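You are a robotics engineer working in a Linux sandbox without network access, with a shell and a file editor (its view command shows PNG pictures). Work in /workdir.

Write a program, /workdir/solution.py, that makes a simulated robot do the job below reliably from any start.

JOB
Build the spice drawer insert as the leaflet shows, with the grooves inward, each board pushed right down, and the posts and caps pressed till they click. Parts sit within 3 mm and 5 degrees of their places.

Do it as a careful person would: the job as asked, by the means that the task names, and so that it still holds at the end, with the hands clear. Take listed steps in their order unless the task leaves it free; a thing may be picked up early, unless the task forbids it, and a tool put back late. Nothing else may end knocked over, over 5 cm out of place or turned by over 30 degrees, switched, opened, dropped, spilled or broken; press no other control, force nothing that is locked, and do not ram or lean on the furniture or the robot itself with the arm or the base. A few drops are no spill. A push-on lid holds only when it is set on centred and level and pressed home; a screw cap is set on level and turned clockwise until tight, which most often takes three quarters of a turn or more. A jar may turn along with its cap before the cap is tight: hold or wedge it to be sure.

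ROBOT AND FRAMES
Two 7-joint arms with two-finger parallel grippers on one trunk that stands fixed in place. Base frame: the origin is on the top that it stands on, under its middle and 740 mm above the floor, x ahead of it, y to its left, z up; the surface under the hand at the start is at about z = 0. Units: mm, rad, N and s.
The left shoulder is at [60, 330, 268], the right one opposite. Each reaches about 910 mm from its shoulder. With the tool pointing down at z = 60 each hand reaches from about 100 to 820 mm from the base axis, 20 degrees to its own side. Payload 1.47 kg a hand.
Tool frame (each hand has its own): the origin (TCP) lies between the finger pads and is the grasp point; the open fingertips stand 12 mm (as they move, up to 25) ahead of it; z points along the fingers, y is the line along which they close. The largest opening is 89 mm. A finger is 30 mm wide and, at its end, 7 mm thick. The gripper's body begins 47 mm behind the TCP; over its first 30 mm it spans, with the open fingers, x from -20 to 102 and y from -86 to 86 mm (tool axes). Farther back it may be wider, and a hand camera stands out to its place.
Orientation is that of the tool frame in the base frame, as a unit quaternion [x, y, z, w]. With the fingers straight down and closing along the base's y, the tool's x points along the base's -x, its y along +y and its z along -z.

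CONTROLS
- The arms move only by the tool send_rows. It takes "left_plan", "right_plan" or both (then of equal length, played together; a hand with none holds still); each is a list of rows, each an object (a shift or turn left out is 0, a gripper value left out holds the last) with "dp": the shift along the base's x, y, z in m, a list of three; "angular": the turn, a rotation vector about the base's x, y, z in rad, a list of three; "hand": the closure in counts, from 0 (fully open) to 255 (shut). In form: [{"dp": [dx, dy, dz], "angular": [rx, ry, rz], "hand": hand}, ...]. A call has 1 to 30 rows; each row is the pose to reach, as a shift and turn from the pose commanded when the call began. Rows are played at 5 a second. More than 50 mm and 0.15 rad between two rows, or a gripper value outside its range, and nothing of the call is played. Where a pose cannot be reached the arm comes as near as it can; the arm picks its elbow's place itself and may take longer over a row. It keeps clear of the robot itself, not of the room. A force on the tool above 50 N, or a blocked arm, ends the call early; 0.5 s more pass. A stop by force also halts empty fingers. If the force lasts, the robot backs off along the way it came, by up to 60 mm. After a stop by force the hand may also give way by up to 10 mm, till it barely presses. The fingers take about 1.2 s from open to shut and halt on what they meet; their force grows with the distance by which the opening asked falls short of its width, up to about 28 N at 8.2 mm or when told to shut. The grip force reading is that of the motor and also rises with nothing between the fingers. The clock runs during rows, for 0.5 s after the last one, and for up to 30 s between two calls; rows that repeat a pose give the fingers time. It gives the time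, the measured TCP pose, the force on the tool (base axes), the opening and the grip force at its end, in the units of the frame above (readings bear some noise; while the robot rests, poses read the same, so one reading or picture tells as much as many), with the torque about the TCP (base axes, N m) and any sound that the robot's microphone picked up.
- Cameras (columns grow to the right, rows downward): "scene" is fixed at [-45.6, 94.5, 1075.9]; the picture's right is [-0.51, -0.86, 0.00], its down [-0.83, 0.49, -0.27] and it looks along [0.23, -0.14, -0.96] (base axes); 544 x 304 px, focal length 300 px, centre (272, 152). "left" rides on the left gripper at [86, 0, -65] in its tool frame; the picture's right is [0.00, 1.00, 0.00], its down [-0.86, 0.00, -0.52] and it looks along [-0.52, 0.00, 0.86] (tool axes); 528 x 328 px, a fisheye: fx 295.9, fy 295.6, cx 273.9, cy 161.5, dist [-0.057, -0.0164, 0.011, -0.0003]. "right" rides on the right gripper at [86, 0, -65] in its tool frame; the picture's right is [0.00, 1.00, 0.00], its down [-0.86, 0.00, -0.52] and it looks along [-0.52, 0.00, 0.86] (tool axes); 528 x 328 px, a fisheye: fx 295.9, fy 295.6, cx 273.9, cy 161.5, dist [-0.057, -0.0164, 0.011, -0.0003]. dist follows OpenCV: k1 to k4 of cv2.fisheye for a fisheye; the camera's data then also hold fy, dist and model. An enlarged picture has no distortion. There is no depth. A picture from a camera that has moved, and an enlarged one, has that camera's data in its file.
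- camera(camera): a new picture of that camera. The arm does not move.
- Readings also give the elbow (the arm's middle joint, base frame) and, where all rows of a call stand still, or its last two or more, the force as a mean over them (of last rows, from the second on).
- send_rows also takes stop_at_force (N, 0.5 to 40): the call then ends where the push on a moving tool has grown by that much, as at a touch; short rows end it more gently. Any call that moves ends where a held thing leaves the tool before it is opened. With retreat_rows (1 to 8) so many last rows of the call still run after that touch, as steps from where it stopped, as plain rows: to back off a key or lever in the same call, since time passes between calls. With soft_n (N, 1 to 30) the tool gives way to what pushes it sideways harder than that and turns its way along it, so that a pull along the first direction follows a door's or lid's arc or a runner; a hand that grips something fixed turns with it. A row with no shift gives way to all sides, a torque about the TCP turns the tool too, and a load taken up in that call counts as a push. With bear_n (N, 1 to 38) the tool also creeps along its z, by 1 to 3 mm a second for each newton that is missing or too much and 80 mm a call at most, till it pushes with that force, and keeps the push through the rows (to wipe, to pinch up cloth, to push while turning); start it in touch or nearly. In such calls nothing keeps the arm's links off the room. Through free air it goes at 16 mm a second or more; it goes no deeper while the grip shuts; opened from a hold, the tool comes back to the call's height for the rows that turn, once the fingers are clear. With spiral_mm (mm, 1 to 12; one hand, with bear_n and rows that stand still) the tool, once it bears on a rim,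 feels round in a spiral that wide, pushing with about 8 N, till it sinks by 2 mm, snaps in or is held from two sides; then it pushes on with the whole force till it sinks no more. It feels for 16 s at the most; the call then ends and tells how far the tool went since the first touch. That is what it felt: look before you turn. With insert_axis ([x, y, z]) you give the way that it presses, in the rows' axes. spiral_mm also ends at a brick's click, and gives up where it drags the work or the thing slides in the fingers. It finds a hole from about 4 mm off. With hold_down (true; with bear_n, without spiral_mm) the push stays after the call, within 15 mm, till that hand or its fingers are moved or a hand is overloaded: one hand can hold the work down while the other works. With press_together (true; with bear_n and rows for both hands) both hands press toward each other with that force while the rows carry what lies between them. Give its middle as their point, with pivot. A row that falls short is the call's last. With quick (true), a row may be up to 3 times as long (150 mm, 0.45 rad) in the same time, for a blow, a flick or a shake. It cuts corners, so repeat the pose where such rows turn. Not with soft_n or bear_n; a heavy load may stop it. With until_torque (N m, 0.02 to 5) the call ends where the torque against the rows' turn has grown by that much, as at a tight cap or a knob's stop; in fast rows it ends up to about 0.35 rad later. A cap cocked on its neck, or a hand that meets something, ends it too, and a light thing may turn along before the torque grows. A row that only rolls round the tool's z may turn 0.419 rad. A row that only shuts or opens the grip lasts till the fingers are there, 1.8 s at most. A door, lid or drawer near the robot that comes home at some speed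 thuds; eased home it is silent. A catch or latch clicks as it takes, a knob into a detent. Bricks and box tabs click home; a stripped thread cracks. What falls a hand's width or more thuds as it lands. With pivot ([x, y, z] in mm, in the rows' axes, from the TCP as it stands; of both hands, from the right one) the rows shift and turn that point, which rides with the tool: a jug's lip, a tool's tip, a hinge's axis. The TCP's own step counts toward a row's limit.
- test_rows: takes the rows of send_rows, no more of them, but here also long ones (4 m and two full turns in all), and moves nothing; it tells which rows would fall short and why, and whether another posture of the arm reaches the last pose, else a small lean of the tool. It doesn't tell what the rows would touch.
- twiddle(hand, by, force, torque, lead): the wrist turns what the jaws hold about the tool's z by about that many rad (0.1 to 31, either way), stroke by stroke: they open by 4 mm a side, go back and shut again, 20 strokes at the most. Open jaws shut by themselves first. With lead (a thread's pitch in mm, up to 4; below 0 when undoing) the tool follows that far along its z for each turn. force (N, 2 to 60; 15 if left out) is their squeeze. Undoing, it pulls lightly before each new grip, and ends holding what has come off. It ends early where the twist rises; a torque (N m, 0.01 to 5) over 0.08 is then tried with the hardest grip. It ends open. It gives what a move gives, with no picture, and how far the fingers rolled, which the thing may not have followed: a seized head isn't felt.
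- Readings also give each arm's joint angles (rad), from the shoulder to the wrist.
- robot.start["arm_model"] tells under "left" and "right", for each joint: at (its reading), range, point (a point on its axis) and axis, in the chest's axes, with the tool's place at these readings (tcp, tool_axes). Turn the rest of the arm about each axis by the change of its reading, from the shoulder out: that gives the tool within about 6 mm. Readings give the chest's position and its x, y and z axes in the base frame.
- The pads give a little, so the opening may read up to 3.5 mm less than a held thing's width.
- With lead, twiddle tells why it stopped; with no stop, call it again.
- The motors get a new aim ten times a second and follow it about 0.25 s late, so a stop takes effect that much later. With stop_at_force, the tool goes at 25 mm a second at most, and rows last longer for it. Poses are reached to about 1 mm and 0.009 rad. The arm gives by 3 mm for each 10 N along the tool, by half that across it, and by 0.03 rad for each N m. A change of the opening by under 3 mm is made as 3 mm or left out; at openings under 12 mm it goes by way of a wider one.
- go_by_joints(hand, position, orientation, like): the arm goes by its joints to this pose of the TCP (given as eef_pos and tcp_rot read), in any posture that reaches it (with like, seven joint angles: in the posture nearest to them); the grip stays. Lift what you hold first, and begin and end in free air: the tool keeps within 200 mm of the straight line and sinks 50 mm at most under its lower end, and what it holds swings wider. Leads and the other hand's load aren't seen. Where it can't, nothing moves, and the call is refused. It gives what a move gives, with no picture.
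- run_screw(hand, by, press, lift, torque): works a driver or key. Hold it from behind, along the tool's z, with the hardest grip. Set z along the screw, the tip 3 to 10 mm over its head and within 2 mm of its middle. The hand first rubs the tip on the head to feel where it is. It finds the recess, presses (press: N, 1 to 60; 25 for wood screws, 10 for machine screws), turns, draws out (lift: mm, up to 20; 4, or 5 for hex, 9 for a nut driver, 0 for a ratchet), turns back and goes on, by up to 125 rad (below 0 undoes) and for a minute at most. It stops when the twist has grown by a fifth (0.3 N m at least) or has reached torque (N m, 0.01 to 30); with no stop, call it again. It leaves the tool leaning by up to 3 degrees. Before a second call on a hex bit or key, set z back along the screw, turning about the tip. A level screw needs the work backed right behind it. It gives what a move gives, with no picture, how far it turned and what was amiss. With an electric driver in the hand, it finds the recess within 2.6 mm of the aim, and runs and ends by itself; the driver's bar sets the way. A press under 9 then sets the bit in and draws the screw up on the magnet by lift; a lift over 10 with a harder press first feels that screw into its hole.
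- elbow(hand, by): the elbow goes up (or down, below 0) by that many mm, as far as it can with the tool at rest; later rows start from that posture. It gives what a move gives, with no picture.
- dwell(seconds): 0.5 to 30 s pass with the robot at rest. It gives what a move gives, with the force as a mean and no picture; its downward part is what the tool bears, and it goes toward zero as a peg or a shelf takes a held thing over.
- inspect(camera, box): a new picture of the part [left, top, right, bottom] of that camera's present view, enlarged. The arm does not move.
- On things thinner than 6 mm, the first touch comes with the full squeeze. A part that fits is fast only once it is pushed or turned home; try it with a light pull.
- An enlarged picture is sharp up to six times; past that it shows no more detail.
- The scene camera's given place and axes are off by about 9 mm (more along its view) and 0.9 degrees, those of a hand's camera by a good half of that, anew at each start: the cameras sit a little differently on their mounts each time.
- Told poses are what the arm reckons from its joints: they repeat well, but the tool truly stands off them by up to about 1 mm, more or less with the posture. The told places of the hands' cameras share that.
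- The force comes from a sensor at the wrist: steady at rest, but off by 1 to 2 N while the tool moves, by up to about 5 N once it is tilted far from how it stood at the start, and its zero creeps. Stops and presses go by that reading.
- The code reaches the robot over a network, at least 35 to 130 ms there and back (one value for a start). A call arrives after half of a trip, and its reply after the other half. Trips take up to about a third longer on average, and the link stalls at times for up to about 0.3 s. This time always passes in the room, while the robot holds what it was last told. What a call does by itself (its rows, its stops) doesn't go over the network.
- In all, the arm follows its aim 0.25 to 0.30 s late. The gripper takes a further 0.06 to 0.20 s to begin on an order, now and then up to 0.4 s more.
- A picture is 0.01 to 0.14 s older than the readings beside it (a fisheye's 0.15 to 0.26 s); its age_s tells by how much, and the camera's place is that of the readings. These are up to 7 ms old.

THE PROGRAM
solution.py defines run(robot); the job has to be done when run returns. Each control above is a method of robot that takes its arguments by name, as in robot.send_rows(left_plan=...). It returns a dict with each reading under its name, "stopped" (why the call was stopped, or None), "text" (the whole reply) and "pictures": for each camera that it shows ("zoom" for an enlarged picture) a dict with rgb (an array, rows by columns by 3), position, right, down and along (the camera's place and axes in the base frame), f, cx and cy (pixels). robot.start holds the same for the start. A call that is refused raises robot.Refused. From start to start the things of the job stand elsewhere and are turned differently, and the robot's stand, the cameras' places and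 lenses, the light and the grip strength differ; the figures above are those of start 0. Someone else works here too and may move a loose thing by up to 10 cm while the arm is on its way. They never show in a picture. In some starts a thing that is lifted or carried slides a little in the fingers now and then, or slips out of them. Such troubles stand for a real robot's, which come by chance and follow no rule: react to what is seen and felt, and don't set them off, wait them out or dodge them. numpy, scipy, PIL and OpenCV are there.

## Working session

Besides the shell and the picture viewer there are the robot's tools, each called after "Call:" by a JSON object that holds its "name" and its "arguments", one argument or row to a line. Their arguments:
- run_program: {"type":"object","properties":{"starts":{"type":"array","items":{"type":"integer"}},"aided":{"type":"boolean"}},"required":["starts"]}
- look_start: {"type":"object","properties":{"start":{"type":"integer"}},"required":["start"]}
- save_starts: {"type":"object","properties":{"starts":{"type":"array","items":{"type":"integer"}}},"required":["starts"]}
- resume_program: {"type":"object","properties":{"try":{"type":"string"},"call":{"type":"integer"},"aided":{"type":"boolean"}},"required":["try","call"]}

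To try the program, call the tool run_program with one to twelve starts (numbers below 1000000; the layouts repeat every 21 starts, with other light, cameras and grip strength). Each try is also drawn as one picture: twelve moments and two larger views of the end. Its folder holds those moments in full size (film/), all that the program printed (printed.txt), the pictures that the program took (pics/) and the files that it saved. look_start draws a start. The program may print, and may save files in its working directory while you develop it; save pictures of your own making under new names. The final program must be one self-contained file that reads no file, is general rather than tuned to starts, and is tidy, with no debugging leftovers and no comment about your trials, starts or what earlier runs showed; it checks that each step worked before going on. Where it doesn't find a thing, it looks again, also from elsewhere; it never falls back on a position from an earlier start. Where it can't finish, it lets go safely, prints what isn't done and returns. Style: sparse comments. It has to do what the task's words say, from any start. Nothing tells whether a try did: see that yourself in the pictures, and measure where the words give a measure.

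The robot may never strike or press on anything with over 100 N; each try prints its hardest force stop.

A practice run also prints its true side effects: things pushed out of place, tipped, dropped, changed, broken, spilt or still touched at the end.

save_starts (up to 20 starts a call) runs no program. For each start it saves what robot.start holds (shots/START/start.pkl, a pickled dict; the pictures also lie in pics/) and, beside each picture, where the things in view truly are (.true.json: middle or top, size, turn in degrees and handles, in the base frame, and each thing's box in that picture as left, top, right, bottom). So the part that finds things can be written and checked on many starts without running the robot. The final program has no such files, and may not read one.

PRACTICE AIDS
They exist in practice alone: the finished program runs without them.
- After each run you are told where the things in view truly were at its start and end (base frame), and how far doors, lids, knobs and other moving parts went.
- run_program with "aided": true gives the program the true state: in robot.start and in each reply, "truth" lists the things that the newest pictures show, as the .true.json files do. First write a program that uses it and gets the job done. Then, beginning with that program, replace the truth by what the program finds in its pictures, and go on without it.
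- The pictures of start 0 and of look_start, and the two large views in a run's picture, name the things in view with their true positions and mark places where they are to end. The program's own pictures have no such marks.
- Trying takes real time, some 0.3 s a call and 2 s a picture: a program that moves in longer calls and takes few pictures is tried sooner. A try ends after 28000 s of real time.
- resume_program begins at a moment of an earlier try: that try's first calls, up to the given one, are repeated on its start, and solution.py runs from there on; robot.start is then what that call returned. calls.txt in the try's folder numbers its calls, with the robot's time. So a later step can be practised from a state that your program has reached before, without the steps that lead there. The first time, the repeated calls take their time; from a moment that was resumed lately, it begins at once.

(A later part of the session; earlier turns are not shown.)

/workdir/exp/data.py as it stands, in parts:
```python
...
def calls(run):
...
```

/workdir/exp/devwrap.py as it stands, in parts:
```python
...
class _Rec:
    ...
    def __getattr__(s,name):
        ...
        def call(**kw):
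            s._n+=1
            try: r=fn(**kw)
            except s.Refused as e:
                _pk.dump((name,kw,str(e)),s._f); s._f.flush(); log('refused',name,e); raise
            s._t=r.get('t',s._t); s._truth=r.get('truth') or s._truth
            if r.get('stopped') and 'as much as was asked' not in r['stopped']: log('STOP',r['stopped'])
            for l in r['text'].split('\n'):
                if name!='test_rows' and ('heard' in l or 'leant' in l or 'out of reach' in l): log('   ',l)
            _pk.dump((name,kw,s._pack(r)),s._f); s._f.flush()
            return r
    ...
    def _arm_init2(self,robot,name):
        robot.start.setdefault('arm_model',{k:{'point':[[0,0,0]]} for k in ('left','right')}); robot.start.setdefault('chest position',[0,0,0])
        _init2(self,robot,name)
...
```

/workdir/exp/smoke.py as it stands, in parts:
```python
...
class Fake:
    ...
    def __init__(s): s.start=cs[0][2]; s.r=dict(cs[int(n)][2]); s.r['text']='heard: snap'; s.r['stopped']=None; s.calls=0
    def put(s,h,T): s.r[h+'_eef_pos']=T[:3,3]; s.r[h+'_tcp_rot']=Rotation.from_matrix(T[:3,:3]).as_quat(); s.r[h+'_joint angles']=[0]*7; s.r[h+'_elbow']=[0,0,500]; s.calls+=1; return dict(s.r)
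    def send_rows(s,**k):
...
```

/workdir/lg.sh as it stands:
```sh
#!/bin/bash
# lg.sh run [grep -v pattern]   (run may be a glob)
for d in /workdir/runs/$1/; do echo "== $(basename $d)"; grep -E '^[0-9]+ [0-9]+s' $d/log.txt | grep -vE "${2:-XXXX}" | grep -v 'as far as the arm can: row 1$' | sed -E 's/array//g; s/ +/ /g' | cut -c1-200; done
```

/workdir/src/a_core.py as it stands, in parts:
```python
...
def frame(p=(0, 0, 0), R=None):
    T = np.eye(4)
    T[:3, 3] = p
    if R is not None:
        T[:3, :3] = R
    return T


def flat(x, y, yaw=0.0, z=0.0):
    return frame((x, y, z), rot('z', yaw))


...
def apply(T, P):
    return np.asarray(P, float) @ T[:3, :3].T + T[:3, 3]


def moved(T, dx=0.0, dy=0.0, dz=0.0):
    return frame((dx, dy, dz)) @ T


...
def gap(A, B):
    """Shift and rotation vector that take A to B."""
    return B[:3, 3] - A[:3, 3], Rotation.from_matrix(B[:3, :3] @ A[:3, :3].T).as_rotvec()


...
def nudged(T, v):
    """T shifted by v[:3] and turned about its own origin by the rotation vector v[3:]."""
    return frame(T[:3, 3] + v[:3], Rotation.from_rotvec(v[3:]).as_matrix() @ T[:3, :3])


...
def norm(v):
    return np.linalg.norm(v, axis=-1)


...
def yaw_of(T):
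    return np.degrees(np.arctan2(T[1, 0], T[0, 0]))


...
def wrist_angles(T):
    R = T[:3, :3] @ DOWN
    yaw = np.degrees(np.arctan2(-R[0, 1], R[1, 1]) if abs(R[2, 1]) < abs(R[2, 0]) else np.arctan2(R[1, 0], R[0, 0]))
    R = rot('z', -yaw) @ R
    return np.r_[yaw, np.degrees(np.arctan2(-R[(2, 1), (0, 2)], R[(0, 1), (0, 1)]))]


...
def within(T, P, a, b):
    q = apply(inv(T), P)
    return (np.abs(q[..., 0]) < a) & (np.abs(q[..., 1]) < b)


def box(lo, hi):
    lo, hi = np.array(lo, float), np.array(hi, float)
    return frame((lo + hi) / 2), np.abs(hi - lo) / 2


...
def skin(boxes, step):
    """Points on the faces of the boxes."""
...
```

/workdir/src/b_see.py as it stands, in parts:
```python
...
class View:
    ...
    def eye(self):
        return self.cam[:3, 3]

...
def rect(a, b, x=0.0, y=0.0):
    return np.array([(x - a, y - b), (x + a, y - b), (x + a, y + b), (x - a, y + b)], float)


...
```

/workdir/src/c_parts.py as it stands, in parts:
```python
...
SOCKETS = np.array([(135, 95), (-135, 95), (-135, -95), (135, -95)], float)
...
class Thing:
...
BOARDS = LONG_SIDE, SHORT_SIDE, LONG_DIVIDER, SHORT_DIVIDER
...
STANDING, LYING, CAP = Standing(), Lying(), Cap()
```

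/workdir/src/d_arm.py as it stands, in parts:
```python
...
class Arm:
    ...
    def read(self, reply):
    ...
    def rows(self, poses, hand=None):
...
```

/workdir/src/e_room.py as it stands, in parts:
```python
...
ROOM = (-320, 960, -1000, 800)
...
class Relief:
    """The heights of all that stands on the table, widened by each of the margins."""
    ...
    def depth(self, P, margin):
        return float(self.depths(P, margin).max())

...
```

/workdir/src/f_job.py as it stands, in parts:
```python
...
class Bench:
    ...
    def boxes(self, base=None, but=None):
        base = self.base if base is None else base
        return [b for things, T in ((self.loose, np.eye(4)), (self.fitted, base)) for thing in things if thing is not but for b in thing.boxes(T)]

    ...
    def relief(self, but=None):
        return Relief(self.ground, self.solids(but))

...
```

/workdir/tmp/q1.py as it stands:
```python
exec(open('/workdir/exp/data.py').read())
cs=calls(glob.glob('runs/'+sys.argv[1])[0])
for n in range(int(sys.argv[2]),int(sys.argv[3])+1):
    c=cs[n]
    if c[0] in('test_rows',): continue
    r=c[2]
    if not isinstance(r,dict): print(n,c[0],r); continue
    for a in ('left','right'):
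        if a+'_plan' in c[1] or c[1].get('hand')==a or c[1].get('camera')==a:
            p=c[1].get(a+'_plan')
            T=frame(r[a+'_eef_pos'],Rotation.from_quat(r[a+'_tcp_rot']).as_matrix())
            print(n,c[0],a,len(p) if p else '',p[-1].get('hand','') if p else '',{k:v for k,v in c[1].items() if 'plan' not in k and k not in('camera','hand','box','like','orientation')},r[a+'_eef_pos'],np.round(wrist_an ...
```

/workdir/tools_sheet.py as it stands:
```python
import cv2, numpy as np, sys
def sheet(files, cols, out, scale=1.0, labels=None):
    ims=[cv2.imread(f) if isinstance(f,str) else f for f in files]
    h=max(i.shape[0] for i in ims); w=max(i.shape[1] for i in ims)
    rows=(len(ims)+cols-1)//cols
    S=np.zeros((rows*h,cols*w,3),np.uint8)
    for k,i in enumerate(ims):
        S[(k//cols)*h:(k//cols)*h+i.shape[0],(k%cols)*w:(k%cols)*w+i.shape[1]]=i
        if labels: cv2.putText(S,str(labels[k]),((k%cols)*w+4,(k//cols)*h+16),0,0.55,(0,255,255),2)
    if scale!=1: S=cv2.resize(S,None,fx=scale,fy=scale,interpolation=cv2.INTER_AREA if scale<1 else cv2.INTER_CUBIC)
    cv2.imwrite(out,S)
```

```bash
cd /workdir && ./lg.sh 044_start36 'track|skipped|press|rub' | sed -n 1,60p | cut -c1-170; python tmp/q1.py 044_start36 84 100 2>&1 | cut -c1-250
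```

```text
== 044_start36
84 0s STEP 0 post
84 0s slide 80 133 (([24., 0., 0.]), ([0. , 0. , 0.26]))
88 113s lower 2.7 [-0.3 -0.6 2.2] [0.02 0.02 0.03] False
91 118s STOP stopped in row 3 (right hand): the held thing left the tool; the commanded pose is now the measured one
105 131s base [-13.37 -1.2 0. ] -12.8 [0.09, 1.0, 1.0, 1.0]
105 131s slid (([-13.37, -1.2 , 0. ]), ([ 0. , 0. , -0.22])) 95
105 131s slide 95 135 (([8., 4., 0.]), ([0. , 0. , 0.26]))
109 137s lower 2.7 [-1. -0.9 3.4] [0.08 0.03 0. ] False
112 142s STOP stopped in row 3 (right hand): the held thing left the tool; the commanded pose is now the measured one
125 154s base [-8.02 -4.04 0. ] -15.0 [0.11, 1.0, 1.0, 1.0]
125 154s slid (([-8.02, -4.04, 0. ]), ([ 0. , 0. , -0.26])) 95
125 154s slide 95 135 (([8., 4., 0.]), ([0. , 0. , 0.26]))
129 160s lower 2.5 [-0.3 -0.2 1.1] [ 0.02 -0.01 0.02] False
132 164s STOP stopped in row 3 (right hand): the held thing left the tool; the commanded pose is now the measured one
145 176s base [-8.13 -3.96 0. ] -15.0 [0.11, 1.0, 1.0, 1.0]
145 176s slid (([-8.13, -3.96, 0. ]), ([ 0. , 0. , -0.26])) 95
147 176s plan right post 0 [0. 0.5 0. ] [381. 190.] [-90. -0. -0.] [-92. -0. -0.]
152 183s examine post 1 (([-0.97, -1.48, 0.07]), 0.2)
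157 189s grip post 22 21.8 [-0.09 0.11 -0.12] [-0.4 -0.2 0.8]
163 195s align [ 1.26 -1.26 -41.33] [-1.46 -2.35 -5.01]
165 198s SETBACK a post met something above its seat
166 200s STEP 0 post
170 204s lower 42.9 [ 0.1 -0.2 0.3] [0. 0. 0.] False
174 207s plan right post 0 [1.2 0.5 0. ] [ 259. -142.] [-152. -15. -0.] [-92. -15. -0.]
179 210s examine post 1 (([-0.48, 0.42, 1.15]), 0.1)
184 216s grip post 22 21.8 [ 0.51 0.25 -0.4 ] [-0.3 0. 0.4]
190 221s align [ -0.17 0.38 -40.49] [-0.12 0.72 -1.22]
194 226s align [ 0.44 -0.25 -0.11] [0.09 0.75 0.51]
195 228s lower 2.5 [-0.6 -0.3 1.5] [ 0.03 -0.04 0.01] False
198 230s heard: snap
201 234s STEP 1 post
201 234s slide 96 136 (([8., 8., 0.]), ([0. , 0. , 0.26]))
205 239s lower 2.6 [-1. -0.2 2.6] [ 0.01 -0.1 -0.03] False
208 243s STOP stopped in row 3 (right hand): the held thing left the tool; the commanded pose is now the measured one
221 256s base [-9.2 -7.16 0. ] -15.0 [0.1, 1.0, 1.0, 1.0]
221 256s slid (([-9.2 , -7.16, 0. ]), ([ 0. , 0. , -0.26])) 95
221 256s slide 95 135 (([8., 4., 0.]), ([0. , 0. , 0.26]))
225 261s lower 2.6 [-0.7 -0.6 3.1] [0.03 0.06 0.03] False
228 266s STOP stopped in row 3 (right hand): the held thing left the tool; the commanded pose is now the measured one
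241 278s base [-8.01 -3.96 0. ] -15.0 [0.1, 1.0, 1.0, 1.0]
241 278s slid (([-8.01, -3.96, 0. ]), ([ 0. , 0. , -0.26])) 95
241 278s slide 95 135 (([8., 4., 0.]), ([0. , 0. , 0.26]))
245 284s lower 2.6 [-0.9 0. 2. ] [ 0. -0.08 -0.01] False
248 288s STOP stopped in row 3 (right hand): the held thing left the tool; the commanded pose is now the measured one
261 302s base [-7.96 -4.03 0. ] -15.0 [0.11, 1.0, 1.0, 1.0]
261 302s slid (([-7.96, -4.03, 0. ]), ([ 0. , 0. , -0.26])) 95
265 307s plan left post 0 [0.5 0.5 0.1] [320. 267.] [170. -30. -0.] [88. 60. -0.]
270 312s examine post 1 (([-2.75, -0.24, 0. ]), -0.3)
277 320s grip post 22 21.8 [ 0.17 -0.31 0.18] [-0.1 -0.2 0.5]
283 332s lower 18.8 [0.6 0. 1.1] [ 0.11 0.04 -0.05] False
290 342s plan right post 0 [2.5 0.5 2.7] [ 260. -193.] [178. -30. 0.] [178. -30. 0.]
295 346s examine post 1 (([0.37, 0.68, 0.31]), -0.3)
300 353s grip post 22 21.8 [ 0.36 -0.08 -0.28] [0. 0.1 0.4]
315 362s SETBACK the right hand cannot get to its place
316 363s STEP 1 post
330 367s SETBACK the right hand cannot get to its place
331 368s STEP 1 post
345 372s SETBACK the right hand cannot get to its place
350 376s held post [1 0 2] yaw 1 tilt 54
87 send_rows right 9 0 {} [242.9, -191.1, 40.1] [-150.   -0.    0.] F [0.2, 0.1, 0.1] T [-0.02, 0.03, 0.01] w 88.9  []
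88 send_rows right 5  {'stop_at_force': 3} [243.2, -190.2, 24.3] [-150.   -0.    0.] F [-0.3, -0.6, 2.2] T [0.02, 0.02, 0.03] w 88.9 stopped in row 5 (right hand): the force on the tool changed by as muc []
89 send_rows right 3  {'bear_n': 20} [243.3, -190.3, 24.0] [-150.    0.   -0.] F [-7.0, -1.7, 20.5] T [-0.08, 0.09, -0.04] w 89.3  []
90 send_rows right 9  {'bear_n': 20} [265.8, -187.2, 22.6] [-135.    0.   -1.] F [-8.5, 4.4, 20.6] T [0.34, 0.66, -0.12] w 90.5  []
91 send_rows right 4  {} [266.8, -191.3, 36.5] [-135.    0.    0.] F [-0.1, -0.1, 0.1] T [0.01, 0.0, -0.01] w 88.9 stopped in row 3 (right hand): the held thing left the tool; the comma []
92 send_rows right 2  {} [265.5, -187.0, 52.5] [-135.    0.   -1.] F [-0.1, 0.1, 0.2] T [-0.02, 0.0, 0.0] w 88.9  []
94 send_rows right 9 0 {} [258.7, -236.3, 257.7] [-100.   24.    0.] F [-0.4, -0.4, 0.1] T [0.05, -0.02, 0.0] w 88.9  []
95 elbow right   {'by': 300} [259.0, -235.9, 258.6] [-100.   24.    0.] F [-0.2, -0.2, 0.5] T [0.01, 0.02, 0.0] w 88.9  []
97 camera right   {} [258.9, -236.0, 258.7] [-100.   24.    0.] F [-0.2, -0.1, 0.6] T [0.0, 0.02, 0.0] w 88.9  []
99 send_rows right 5 0 {} [261.8, -176.1, 262.0] [-70.  10.   0.] F [-0.2, -0.1, 0.0] T [0.0, -0.01, 0.0] w 88.9  []
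```

```bash
cd /workdir && ./lg.sh 045_start25 'track|skipped|press|rub|align|lower|held' | sed -n 1,50p | cut -c1-170
```

```text
== 045_start25
239 0s STEP 2 post
247 304s plan left post 1 [ 5.7 4.1 20. ] [155. 269.] [-100. 50. 0.] [116. 50. -0.]
251 314s left hand out of reach, approached as far as the arm can: row 15 (row 15: the arm would meet the robot's body; short by 8.0 mm and 0.0 rad)
258 324s SETBACK there is no clear way
260 326s STEP 2 post
269 328s plan left post 7 [11.1 5.9 20. ] [159. 276.] [-10. 55. -0.] [116. 55. 0.]
274 335s examine post 1 (([-0.1 , 1.19, 0. ]), -2.7)
280 344s grip post 75 74.8 [-0.23 -0.3 0.41] [0.4 0. 0.4]
293 369s plan left post 0 [1.5 1. 0.9] [ 300. -170.] [ 26. -22. -0.] [146. 68. 0.]
298 375s examine post 1 (([ 0.65, -0.06, 0. ]), -0.4)
305 384s grip post 22 22.1 [ 0.26 -0.57 -0.2 ] [0.3 0.2 0.6]
316 407s left hand out of reach, approached as far as the arm can: row 12 (row 12: joint 6, 7 at its end (1 is at the shoulder); short by 5.0 mm and 0.0 rad)
321 408s left hand out of reach, approached as far as the arm can: row 1 (row 1: joint 6, 7 at its end (1 is at the shoulder); short by 8.0 mm and 0.0 rad)
326 414s plan right post 0 [0. 0.6 0. ] [ 305. -249.] [146. -0. -0.] [176. -0. -0.]
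331 419s examine post 1 (([-1.58, 0.56, -0.1 ]), -0.2)
336 426s grip post 22 22.1 [ 0.36 -0.1 -0.6 ] [ 0.4 0. -0.2]
352 441s heard: snap
356 446s STEP 3 post
356 446s SETBACK no post can be taken
390 486s base [-0.04 0.44 0. ] 0.0 [1.0, 1.0, 1.0]
390 486s loose [('capC', 4), ('long dividerB', 2), ('long sideB', 2), ('postL', 1), ('short dividerB', 3), ('short sideB', 2)]
390 486s STEP 3 post
491 582s SETBACK no post can be taken
523 616s base [-0.1 -0.15 0. ] -0.0 [1.0, 1.0, 1.0]
523 616s loose [('capC', 4), ('long dividerB', 2), ('long sideB', 2), ('postL', 1), ('short dividerB', 3), ('short sideB', 2)]
523 616s STEP 3 post
584 688s drag post [-72. 134.46 0. ] False 90 [-25. 0. 0.]
586 691s dragged [-92.91 121.29 46.73] [ 3.1 -1.3 5.9]
626 738s drag post [-97. 134.46 0. ] False 120 [-21.65 -12.5 0. ]
628 741s heard: thud
628 741s dragged [-114.61 136.99 44.13] [ 0.3 -0.1 -0.2]
629 742s heard: thud, thud, thud
652 754s SETBACK no post can be taken
681 792s base [-0.07 -0.14 0. ] -0.0 [1.0, 1.0, 1.0]
681 792s missing {'post': 1} [330.22 330.39]
705 826s missing {'post': 1} [ 311.25 -164.45]
729 862s missing {'post': 1} (340, -470)
746 884s missing {'post': 1} (360, 130)
783 924s missing {'post': 1} (230, 250)
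798 945s missing {'post': 1} (60, 130)
807 958s missing {'post': 1} (90, -160)
825 986s missing {'post': 1} (130, -590)
846 1002s loose [('capC', 4), ('long dividerB', 2), ('long sideB', 2), ('short dividerB', 3), ('short sideB', 2)]
846 1002s STEP 3 post
846 1002s SETBACK no post can be taken
880 1044s base [0.45 0.33 0. ] 0.1 [1.0, 1.0, 0.61]
880 1044s missing {'post': 1} [330.22 330.39]
904 1081s missing {'post': 1} [ 311.7 -164.13]
923 1109s missing {'post': 1} (340, -470)
```

```bash
cd /workdir && for d in runs/0[2-4]*; do if grep -q ' slide ' $d/log.txt 2>/dev/null; then echo -n "$(basename $d): "; grep -E ' (slide|slid) ' $d/log.txt | head -2 | sed -E 's/array//g; s/ +/ /g; s/^[0-9]+ [0-9]+s//' | tr '\n' ' '; echo; fi; done | cut -c1-190; python tmp/q1.py 043_start25 82 88 | cut -c1-200;  python tmp/q1.py 043_start31 82 88 | cut -c1-200
```

```text
021_start15:  slide 81 137 (([28., 24., 0.]), ([0. , 0. , 0.26])) 
022_start15:  slide 81 135 (([32., 28., 0.]), ([0. , 0. , 0.21])) 
028_start2:  slide 109 145 (([32., 8., 0.]), ([0. , 0. , 0.1]))  slid (([-3.85, 1.09, 0. ]), ([ 0. , 0. , -0.01])) 147 
028_start3:  slide 138 149 (([12., -4., 0.]), ([0., 0., 0.]))  slid (([-0.07, 5.12, 0. ]), ([ 0., 0., -0.])) 149 
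028_start4:  slide 130 148 (([24., 0., 0.]), ([0., 0., 0.]))  slid (([-3.51, 3.84, 0. ]), ([0. , 0. , 0.02])) 150 
029_start10:  slide 124 147 (([28., 0., 0.]), ([0., 0., 0.]))  slid (([0.78, 3.69, 0. ]), ([0. , 0. , 0.02])) 150 
029_start12:  slide 118 146 (([36., 0., 0.]), ([0., 0., 0.]))  slid (([-0.13, 3.45, 0. ]), ([0. , 0. , 0.02])) 150 
029_start2:  slide 109 145 (([32., 8., 0.]), ([0. , 0. , 0.1]))  slid (([-6.59, 2.73, 0. ]), ([ 0., 0., -0.])) 145 
029_start3:  slide 137 148 (([16., 0., 0.]), ([0., 0., 0.]))  slid (([0.27, 2.64, 0. ]), ([ 0., 0., -0.])) 150 
029_start4:  slide 130 148 (([20., 4., 0.]), ([0., 0., 0.]))  slid (([-2.36, 2.69, 0. ]), ([0. , 0. , 0.03])) 150 
029_start6:  slide 132 148 (([20., 0., 0.]), ([0., 0., 0.]))  slid (([1.8, 3.4, 0. ]), ([0. , 0. , 0.02])) 150 
029_start7:  slide 92 135 (([-4., 32., 0.]), ([ 0. , 0. , -0.31]))  slid (([ -4.95, -14.09, 0. ]), ([0. , 0. , 0.25])) 101 
029_start8:  slide 90 143 (([32., 0., 0.]), ([0. , 0. , 0.21]))  slid (([-8.58, 1.44, 0. ]), ([ 0. , 0. , -0.14])) 121 
032_start10:  slide 124 147 (([28., 0., 0.]), ([0., 0., 0.]))  slid (([-3.21, 2.23, 0. ]), ([ 0., 0., -0.])) 149 
032_start15:  slide 80 137 (([20., 8., 0.]), ([0. , 0. , 0.31]))  slid (([-19.49, -7.51, 0. ]), ([ 0. , 0. , -0.31])) 81 
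032_start16:  slide 101 131 (([-8., 32., 0.]), ([ 0. , 0. , -0.31]))  slid (([ -1.82, -10.38, 0. ]), ([0. , 0. , 0.2])) 109 
032_start18:  slide 113 146 (([32., 8., 0.]), ([0. , 0. , 0.05]))  slid (([-3.5 , 2.46, 0. ]), ([0. , 0. , 0.07])) 150 
032_start7:  slide 92 135 (([-4., 32., 0.]), ([ 0. , 0. , -0.31]))  slid (([ -0.39, -16.29, 0. ]), ([0. , 0. , 0.26])) 102 
033_start12:  slide 118 146 (([36., 0., 0.]), ([0., 0., 0.]))  slid (([-1.36, 6.37, 0. ]), ([0. , 0. , 0.08])) 150 
033_start18:  slide 113 146 (([32., 8., 0.]), ([0. , 0. , 0.05]))  slid (([-1.87, 2.61, 0. ]), ([0. , 0. , 0.04])) 150 
033_start2:  slide 109 145 (([32., 8., 0.]), ([0. , 0. , 0.1]))  slid (([-5.9, 0.7, 0. ]), ([ 0. , 0. , -0.03])) 143 
033_start3:  slide 138 148 (([12., -4., 0.]), ([0., 0., 0.]))  slid (([0.36, 3.8 , 0. ]), ([ 0. , 0. , -0.01])) 149 
033_start4:  slide 130 148 (([24., 0., 0.]), ([0., 0., 0.]))  slid (([1.86, 3.73, 0. ]), ([0. , 0. , 0.01])) 150 
033_start6:  slide 131 148 (([20., 0., 0.]), ([0., 0., 0.]))  slid (([-0.15, 1.33, 0. ]), ([ 0. , 0. , -0.03])) 148 
033_start8:  slide 90 143 (([32., 0., 0.]), ([0. , 0. , 0.21]))  slid (([-5.28, 0.45, 0. ]), ([ 0. , 0. , -0.18])) 120 
041_start15:  slide 81 137 (([20., 8., 0.]), ([0. , 0. , 0.31]))  slid (([-19.37, -7.66, 0. ]), ([ 0. , 0. , -0.31])) 81 
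041_start16:  slide 101 129 (([-12., 32., 0.]), ([ 0. , 0. , -0.31]))  slid (([ 2.33, -7.29, 0. ]), ([0. , 0. , 0.17])) 115 
041_start23:  slide 109 145 (([32., 4., 0.]), ([0. , 0. , 0.1]))  slid (([-2.92, 2.4 , 0. ]), ([ 0. , 0. , -0.02])) 146 
041_start24:  slide 137 148 (([16., 0., 0.]), ([0., 0., 0.]))  slid (([-0.88, 2.82, 0. ]), ([ 0., 0., -0.])) 150 
041_start25:  slide 129 148 (([24., 0., 0.]), ([0., 0., 0.]))  slid (([-2.55, 3.8 , 0. ]), ([0. , 0. , 0.02])) 150 
041_start27:  slide 131 148 (([20., 0., 0.]), ([0., 0., 0.]))  slid (([0.74, 3.38, 0. ]), ([0. , 0. , 0.02])) 150 
041_start29:  slide 90 143 (([32., 0., 0.]), ([0. , 0. , 0.21]))  slid (([-4.3, 1. , 0. ]), ([ 0. , 0. , -0.13])) 127 
041_start33:  slide 116 146 (([32., 4., 0.]), ([0. , 0. , 0.05]))  slid (([-2.59, 3.23, 0. ]), ([0. , 0. , 0.01])) 150 
043_start25:  slide 129 148 (([24., 0., 0.]), ([0., 0., 0.]))  slid (([-3.39, 3.33, 0. ]), ([0. , 0. , 0.02])) 150 
043_start26:  DROPPED long side slide [ 402.52 -183.14 117.64]  DROPPED long divider slide [ 276.1 -167.12 112.63] 
043_start27:  slide 131 148 (([20., 0., 0.]), ([0., 0., 0.]))  slid (([-0.29, 2.81, 0. ]), ([0. , 0. , 0.02])) 150 
043_start28:  slide 92 133 (([-4., 32., 0.]), ([ 0. , 0. , -0.31]))  slid (([ -2.91, -10.63, 0. ]), ([0. , 0. , 0.2])) 109 
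043_start30:  DROPPED short side slide [289.55 -54.47 116.98] 
043_start31:  slide 123 147 (([28., 4., 0.]), ([0., 0., 0.]))  slid (([-5.34, 5.54, 0. ]), ([0. , 0. , 0.07])) 150 
043_start34:  DROPPED long side slide [ 215.71 -179.95 116.8 ] 
043_start36:  slide 80 133 (([24., 0., 0.]), ([0. , 0. , 0.26]))  slid (([-9.44, 0.28, 0. ]), ([ 0. , 0. , -0.22])) 99 
043_start37:  slide 101 131 (([-8., 32., 0.]), ([ 0. , 0. , -0.31]))  slid (([ -1.5 , -10.23, 0. ]), ([0. , 0. , 0.19])) 111 
044_start36:  slide 80 133 (([24., 0., 0.]), ([0. , 0. , 0.26]))  slid (([-13.37, -1.2 , 0. ]), ([ 0. , 0. , -0.22])) 95 
83 send_rows right 9 0 {} [290.6, -166.4, 35.7] [-150.   -0.   -0.] F [-0.3, 0.0, 0.1] T [0.0, -0.04, 0.0] w 88.8  []
84 send_rows right 4  {'stop_at_force': 3} [290.7, -166.6, 24.3] [-150.   -0.   -0.] F [-0.2, 0.1, 0.2] T [-0.01, -0.03, 0.01] w 88.8 stopped in row 4 (right hand): the force on the tool changed by as
85 send_rows right 3  {'bear_n': 20} [290.9, -166.8, 23.9] [-150.   -0.   -0.] F [-8.3, -5.4, 21.3] T [-0.09, -0.07, -0.01] w 89.2  []
86 send_rows right 6  {'bear_n': 20} [314.3, -164.3, 23.3] [-150.    0.   -1.] F [-10.0, -2.0, 19.0] T [0.5, 0.08, 0.25] w 90.0  []
87 send_rows right 4  {} [314.5, -167.0, 49.6] [-150.   -0.   -0.] F [-0.1, 0.2, -0.1] T [-0.03, -0.02, 0.0] w 88.8  []
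83 send_rows right 9 0 {} [281.7, -165.5, 41.9] [-150.   -0.   -0.] F [0.0, -0.2, -0.5] T [0.03, 0.01, -0.01] w 88.8  []
84 send_rows right 4  {'stop_at_force': 3} [281.9, -165.5, 25.6] [-150.   -0.   -0.] F [-0.1, -0.2, -0.5] T [0.03, -0.02, 0.01] w 88.8  []
85 send_rows right 3  {'bear_n': 20} [282.1, -165.1, 23.5] [-150.   -0.    0.] F [-7.7, -6.1, 26.0] T [-0.17, 0.1, -0.04] w 89.2  []
86 send_rows right 8  {'bear_n': 20} [309.0, -158.5, 22.4] [-149.   -0.   -1.] F [-12.4, -1.4, 23.9] T [0.53, 0.4, 0.16] w 90.4  []
87 send_rows right 4  {} [309.7, -161.0, 37.4] [-150.    0.   -0.] F [0.2, -0.3, -0.5] T [0.04, 0.03, 0.0] w 88.8 stopped in row 3 (right hand): the held thing left the tool; the comma []
88 send_rows right 2  {} [308.9, -159.1, 52.2] [-149.   -0.   -1.] F [0.2, -0.2, -0.6] T [0.05, 0.03, 0.0] w 88.8  []
```

```bash
cd /workdir && for r in 029_start7 029_start8 032_start15 032_start16 032_start7 033_start8 041_start15 041_start16 043_start28 043_start37; do echo "$r: $(tail -1 runs/$r/printed.txt) | $(grep -c setback runs/$r/printed.txt)"; grep -E ' plan (left|right) (post|cap)' runs/$r/log.txt | sed -E 's/array//g; s/ +/ /g' | awk '{ if ($0 ~ /\] \[[^]]*\] \[[^]]*\] \[/) print }' | python3 -c "
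import sys,re
for l in sys.stdin:
    c=re.findall(r'\[([^]]*)\]',l); v=[float(x) for x in c[0].split()]
    if 1.9<v[2]<19 or 'left cap' in l: print('    ',l.strip()[:120])
"; done; cat > tmp/q4.py <<'E'
exec(open('/workdir/exp/data.py').read())
import base64,zlib
KS=[STANDING,LYING,CAP,*BOARDS]; done=set(); ims=[]
for run in sorted(glob.glob('runs/04[13]*')+glob.glob('runs/03[23]*'),reverse=True):
    k=int(run.split('start')[1])%21; cks=[int(f.split('ck_')[1][:-4]) for f in glob.glob(run+'/ck_*')]
    if k in done or not cks or min(cks)>120: continue
    done.add(k); s=pickle.loads(zlib.decompress(base64.b64decode(open(run+'/ck_%d.txt'%min(cks)).read())))
    base=s['base']; relief=Relief(s['ground'],[b for i,T in s['loose'] for b in Thing(KS[i],T).boxes()])
    rim = skin([box((-150, -110, 6), (150, 110, 6))], 5); rim = rim[~within(np.eye(4), rim, 149, 109)]
    room=lambda T: norm(apply(T, np.c_[SOCKETS, np.zeros(4)])[:, :2] - (60,-330)).min()
    ok=lambda T: relief.depth(apply(T, rim), 6) < 0 and relief.depth(apply(T, rim * (1, 1, 2)), 12) < 0
    out=[]
    for lim,yaws in ((36,[0]),(46,[0]),(70,[0]),(46,range(-24,25,3))):
        c=[moved(base@flat(0,0,a),dx,dy) for a in yaws for dx in range(-72,73,4) for dy in range(-72,73,4) if np.hypot(dx,dy)<=lim]
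        T=next((T for T in sorted(c,key=lambda T:-min(room(T),150)+0.1*norm(gap(base,T)[0])) if ok(T)),base)
        out.append((round(room(T)),*np.round(gap(base,T)[0][:2]).astype(int).tolist(),round(yaw_of(T)-yaw_of(base))))
    print(k,np.round(base[:2,3]),round(yaw_of(base)),round(room(base)),out)
    if k in(7,8,15,16):
        im=cv2.cvtColor(np.clip(relief.maps[2]*3+(relief.maps[2]>0)*60,0,255).astype(np.uint8),cv2.COLOR_GRAY2BGR)
        cv2.polylines(im,[((apply(base,np.c_[rect(150,110),np.zeros(4)])[:,:2]-ROOM[::2])/2).astype(np.int32)],True,(0,255,255))
        ims.append(im[200:640,140:500].transpose(1,0,2)[::-1,::-1])
cv2.imwrite('tmp/s.png',np.vstack([np.hstack(ims[:2]),np.hstack(ims[2:])]))
E
python tmp/q4.py | sort -n
```

```text
029_start7: not fitted: 1 x post, 2 x long side, 2 x short side, 2 x long divider, 3 x short divider, 4 x cap | 12
029_start8: the insert is built | 0
     145 188s plan right post 0 [3. 4.3 2.5] [309. 242.] [ 10. -22.] [153. 68.]
032_start15: not fitted: 1 x post, 2 x long side, 2 x short side, 2 x long divider, 3 x short divider, 4 x cap | 8
032_start16: not fitted: 1 x cap | 13
032_start7: the insert is built | 6
     333 465s plan right post 0 [1. 1.8 4.5] [331. 252.] [ 10. -22.] [166. 68.]
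     475 655s plan left post 0 [1.5 0.6 4.1] [ 333. -136.] [170. -22.] [106. 68.]
033_start8: not fitted: 1 x long side, 2 x short side, 2 x long divider, 3 x short divider, 4 x cap | 1
     198 252s plan right post 0 [3. 4.3 2.4] [310. 242.] [ 10. -22. 0.] [153. 68. -0.]
041_start15: the insert is built | 3
041_start16: the insert is built | 3
043_start28: the insert is built | 6
     1270 1579s plan right cap 0 [1.2 0.5 2.2] [ 178. -570.] [ 90. -15. -0.] [-115. -15. 0.]
043_start37: the insert is built | 5
0 [ 328. -198.] 87 166 [(166, 0, 0, 0), (166, 0, 0, 0), (166, 0, 0, 0), (159, 0, 0, -3)]
1 [ 375. -180.] 99 243 [(243, 0, 0, 0), (243, 0, 0, 0), (243, 0, 0, 0), (194, 0, 0, -24)]
2 [ 277. -170.] 81 109 [(143, 36, 0, 0), (151, 44, 0, 0), (151, 44, 0, 0), (151, 0, 0, 21)]
3 [ 274. -188.] 97 137 [(153, 16, 0, 0), (153, 16, 0, 0), (153, 16, 0, 0), (153, 0, 4, 6)]
4 [ 290. -166.] 85 129 [(153, 24, 0, 0), (153, 24, 0, 0), (153, 24, 0, 0), (153, 0, 0, 12)]
5 [ 310. -168.] 82 143 [(150, 8, 0, 0), (150, 8, 0, 0), (150, 8, 0, 0), (153, 0, 0, 6)]
6 [ 296. -188.] 85 131 [(151, 20, 0, 0), (151, 20, 0, 0), (151, 20, 0, 0), (152, 0, 0, 9)]
7 [ 276. -191.] 176 92 [(125, 20, 28, 0), (133, 20, 40, 0), (150, 24, 60, 0), (150, -16, 28, -24)]
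8 [ 251. -189.] 87 90 [(119, 24, 24, 0), (120, 24, 28, 0), (120, 24, 28, 0), (151, 8, 8, 21)]
9 [ 316. -186.] 105 200 [(200, 0, 0, 0), (200, 0, 0, 0), (200, 0, 0, 0), (155, 0, 0, -18)]
10 [ 281. -167.] 87 123 [(151, 28, 4, 0), (151, 28, 4, 0), (151, 28, 4, 0), (152, 4, 0, 12)]
11 [ 331. -167.] 90 178 [(178, 0, 0, 0), (178, 0, 0, 0), (178, 0, 0, 0), (158, 0, 0, -12)]
12 [ 291. -176.] 76 116 [(145, 32, 0, 0), (152, 40, -4, 0), (152, 40, -4, 0), (153, 0, 0, 21)]
13 [ 311. -182.] 89 154 [(154, 0, 0, 0), (154, 0, 0, 0), (154, 0, 0, 0), (154, 0, 0, 0)]
14 [ 318. -187.] 102 194 [(194, 0, 0, 0), (194, 0, 0, 0), (194, 0, 0, 0), (151, 0, 0, -18)]
15 [ 243. -191.] 86 80 [(115, 36, 0, 0), (125, 44, 12, 0), (140, 56, 28, 0), (148, 8, 12, 24)]
16 [ 292. -200.] 176 101 [(128, 12, 32, 0), (136, 12, 44, 0), (150, 12, 64, 0), (153, -12, 32, -24)]
17 [ 291. -188.] 95 147 [(151, 4, 0, 0), (151, 4, 0, 0), (151, 4, 0, 0), (155, 0, 0, 3)]
18 [ 290. -188.] 78 113 [(148, 32, 16, 0), (150, 36, 8, 0), (150, 36, 8, 0), (158, 0, 0, 21)]
19 [ 318. -178.] 164 142 [(150, 4, 8, 0), (150, 4, 8, 0), (150, 4, 8, 0), (191, 0, 0, -24)]
```

View /workdir/tmp/s.png

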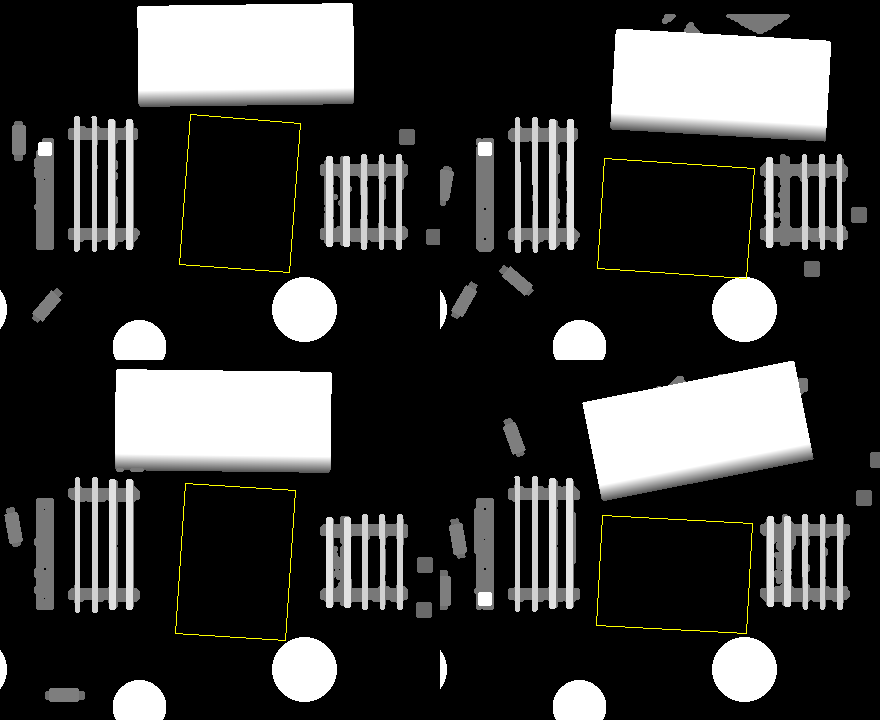

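```bash
cd /workdir && python - <<'E'
exec(open('/workdir/exp/data.py').read())
cs=calls('runs/045_start25')
import re
for n in range(391,492):
    c=cs[n]
    if c[0]=='test_rows':
        a=list(c[1])[0][:-5]; rows=c[1][a+'_plan']; r=c[2]
        T=nudged(frame(r[a+'_eef_pos'],Rotation.from_quat(r[a+'_tcp_rot']).as_matrix()),np.r_[np.array(rows[-1]['dp'])*1000,rows[-1]['angular']])
        if n<440 or n%4==0: print(n,a,len(rows),np.round(T[:3,3]),np.round(wrist_angles(T)),re.sub(r'\s+',' ',r['text'])[:230])
    else: print(n,c[0])
print(calls('runs/043_start25')[0][2]['arm_model']['left']['range'])
E
```

```text
391 right 10 [ 290. -510.  330.] [-130.   -0.   -0.] every row is in reach
392 send_rows
393 left 30 [-72. 145.  91.] [-90. -22.   0.] left hand would fall short: row 18, 28, 29, 30 (row 18: the arm would meet the robot's body; short by 39.0 mm and 4.259 rad; another posture of the arm reaches the last pose)
394 left 24 [-69. 133.  84.] [180.  30.  -0.] every row is in reach
395 left 24 [-73. 133.  85.] [180.  45.  -0.] left hand would fall short: row 12, 13, 14, 15, 16, 17, 18, 19, 20, 21, 22, 23, 24 (row 12: the arm would meet the robot's body; short by 324.0 mm and 0.035 rad; another posture of the arm reaches the last pose)
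396 left 30 [-73. 133.  85.] [180.  45.  -0.] left hand would fall short: row 13, 14, 15, 16, 17, 18, 19, 20, 21, 22, 23, 24, 25, 26, 27, 28, 29, 30 (row 13: the arm would meet the robot's body; short by 241.0 mm and 0.052 rad; another posture of the arm reaches the last pose
397 left 24 [-73. 133.  85.] [180.  45.  -0.] left hand would fall short: row 12, 13, 14, 15, 16, 17, 18, 19, 20, 21, 22, 23, 24 (row 12: the arm would meet the robot's body; short by 338.0 mm and 0.122 rad; another posture of the arm reaches the last pose)
398 left 30 [-73. 133.  85.] [180.  45.  -0.] every row is in reach
399 left 24 [-75. 133.  84.] [180.  55.  -0.] left hand would fall short: row 12, 13, 14, 15, 16, 17, 18, 19, 20, 21, 22, 23, 24 (row 12: the arm would meet the robot's body; short by 347.0 mm and 0.052 rad; another posture of the arm reaches the last pose)
400 left 30 [-75. 133.  84.] [180.  55.  -0.] left hand would fall short: row 13, 14, 15, 16, 17, 18, 19, 20, 21, 22, 23, 24, 25, 26, 27, 28, 29, 30 (row 13: the arm would meet the robot's body; short by 348.0 mm and 0.087 rad; another posture of the arm reaches the last pose
401 left 24 [-75. 133.  84.] [180.  55.  -0.] left hand would fall short: row 12, 13, 14, 15, 16, 17, 18, 19, 20, 21, 22, 23, 24 (row 12: the arm would meet the robot's body; short by 342.0 mm and 0.14 rad; another posture of the arm reaches the last pose)
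402 left 30 [-75. 133.  84.] [180.  55.  -0.] left hand would fall short: row 13, 14, 15, 16, 17, 18, 19, 20, 21, 22, 23, 24, 25, 26, 27, 28, 29, 30 (row 13: the arm would meet the robot's body; short by 246.0 mm and 0.175 rad; another posture of the arm reaches the last pose
403 left 24 [-77. 133.  83.] [180.  62.  -0.] left hand would fall short: row 12, 13, 14, 15, 16, 17, 18, 19, 20, 21, 22, 23, 24 (row 12: the arm would meet the robot's body; short by 254.0 mm and 0.052 rad; another posture of the arm reaches the last pose)
404 left 30 [-77. 133.  83.] [180.  62.  -0.] left hand would fall short: row 13, 14, 15, 16, 17, 18, 19, 20, 21, 22, 23, 24, 25, 26, 27, 28, 29, 30 (row 13: the arm would meet the robot's body; short by 342.0 mm and 0.105 rad; another posture of the arm reaches the last pose
405 left 27 [-77. 133.  83.] [180.  62.  -0.] left hand would fall short: row 13, 14, 15, 16, 17, 18, 19, 20, 21, 22, 23, 24, 25, 26, 27 (row 13: the arm would meet the robot's body; short by 235.0 mm and 0.105 rad; another posture of the arm reaches the last pose)
406 left 30 [-77. 133.  83.] [180.  62.  -0.] left hand would fall short: row 13, 14, 15, 16, 17, 18, 19, 20, 21, 22, 23, 24, 25, 26, 27, 28, 29, 30 (row 13: the arm would meet the robot's body; short by 305.0 mm and 0.209 rad; another posture of the arm reaches the last pose
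407 right 9 [ 330. -331.  360.] [-90.   0.   0.] every row is in reach
408 send_rows
409 go_by_joints
410 right 3 [ 330. -330.  360.] [-90.   0.  -0.] every row is in reach
411 send_rows
412 go_by_joints
413 send_rows
414 send_rows
415 right 9 [ 290. -511.  330.] [-130.    0.   -0.] every row is in reach
416 send_rows
417 left 23 [-72. 148. 115.] [165.   0.  -0.] left hand would fall short: row 14, 15, 16, 17, 18, 19, 20, 21, 22, 23 (row 14: the arm would meet the robot's body; short by 26.0 mm and 0.017 rad; another posture of the arm reaches the last pose)
418 left 23 [-72. 148. 115.] [165.   0.  -0.] left hand would fall short: row 14, 15, 16, 17, 18, 19, 20, 21, 22, 23 (row 14: the arm would meet the robot's body; short by 15.0 mm and 0.017 rad; another posture of the arm reaches the last pose)
419 left 30 [-74. 125. 117.] [-75. -10.  -0.] left hand would fall short: row 18, 19, 20, 21, 22, 23, 24, 25 (row 18: the arm would meet the robot's body; short by 7.0 mm and 0.017 rad; another posture of the arm reaches the last pose)
420 left 24 [-68. 118. 118.] [150.  20.  -0.] left hand would fall short: row 14, 15, 16, 17, 18, 19, 20, 21, 22, 23, 24 (row 14: the arm would meet the robot's body; short by 67.0 mm and 0.07 rad; another posture of the arm reaches the last pose)
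421 left 23 [-73. 135. 118.] [165. -20.   0.] left hand would fall short: row 15, 16, 17, 18, 19, 20, 21, 22, 23 (row 15: the arm would meet the robot's body; short by 6.0 mm and 0.0 rad; another posture of the arm reaches the last pose)
422 left 23 [-73. 135. 118.] [165. -20.   0.] left hand would fall short: row 16, 17, 18, 19, 20, 21, 22, 23 (row 16: the arm would meet the robot's body; short by 10.0 mm and 0.0 rad; another posture of the arm reaches the last pose)
423 left 9 [330. 329. 360.] [90.  0. -0.] every row is in reach
424 send_rows
425 go_by_joints
426 left 30 [-72. 135. 115.] [-15.  -0.   0.] left hand would fall short: row 21, 22, 23, 24, 25, 26, 27, 28, 29, 30 (row 21: the arm would meet the robot's body; short by 12.0 mm and 0.0 rad; another posture of the arm reaches the last pose)
427 left 30 [-72. 149. 115.] [165.  -0.   0.] left hand would fall short: row 21, 22, 23, 24, 25, 26, 27, 28, 29, 30 (row 21: the arm would meet the robot's body; short by 25.0 mm and 0.0 rad; another posture of the arm reaches the last pose)
428 left 30 [-72. 136. 118.] [165. -20.   0.] left hand would fall short: row 22, 23, 24, 25, 26, 27, 28, 29, 30 (row 22: the arm would meet the robot's body; short by 7.0 mm and 0.0 rad; another posture of the arm reaches the last pose)
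429 left 22 [-80. 123. 118.] [-30.  20.   0.] left hand would fall short: row 16, 17, 18, 19, 20, 21, 22 (row 16: the arm would meet the robot's body; short by 18.0 mm and 0.07 rad; another posture of the arm reaches the last pose)
430 left 3 [330. 330. 360.] [90. -0.  0.] every row is in reach
431 send_rows
432 go_by_joints
433 send_rows
434 send_rows
435 left 9 [290. 509. 329.] [130.   0.   0.] every row is in reach
436 send_rows
437 right 9 [ 330. -330.  360.] [-90.  -0.  -0.] every row is in reach
438 send_rows
439 go_by_joints
440 right 3 [ 330. -330.  360.] [-90.   0.  -0.] every row is in reach
441 send_rows
442 go_by_joints
443 send_rows
444 send_rows
446 send_rows
448 left 30 [-77. 148. 118.] [-0. 20. -0.] left hand would fall short: row 22, 23, 24, 25, 26, 27, 29 (row 22: the arm would meet the robot's body; short by 11.0 mm and 0.0 rad; another posture of the arm reaches the last pose)
451 send_rows
452 go_by_joints
456 left 30 [-77. 149. 118.] [-0. 20.  0.] left hand would fall short: row 23, 24, 25, 26, 29 (row 23: the arm would meet the robot's body; short by 16.0 mm and 0.0 rad; another posture of the arm reaches the last pose)
458 send_rows
459 go_by_joints
460 send_rows
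461 send_rows
463 send_rows
464 right 9 [ 330. -330.  361.] [-90.   0.  -0.] every row is in reach
465 send_rows
466 go_by_joints
468 send_rows
469 go_by_joints
470 send_rows
471 send_rows
472 right 9 [ 290. -511.  330.] [-130.    0.    0.] every row is in reach
473 send_rows
476 left 23 [-73. 136. 118.] [165. -20.   0.] left hand would fall short: row 15, 16, 17, 18, 19, 20, 21, 22, 23 (row 15: the arm would meet the robot's body; short by 6.0 mm and 0.0 rad; another posture of the arm reaches the last pose)
479 send_rows
480 go_by_joints
484 left 30 [-72. 136. 118.] [165. -20.   0.] left hand would fall short: row 22, 23, 24, 25, 26, 27, 28, 29, 30 (row 22: the arm would meet the robot's body; short by 6.0 mm and 0.0 rad; another posture of the arm reaches the last pose)
488 send_rows
489 go_by_joints
490 send_rows
491 send_rows
[[-3.05433, 3.05433], [-2.02458, 2.05949], [-3.05433, 3.05433], [-0.05236, 3.15905], [-3.05433, 3.05433], [-1.65806, 3.10669], [-3.05433, 3.05433]]
```

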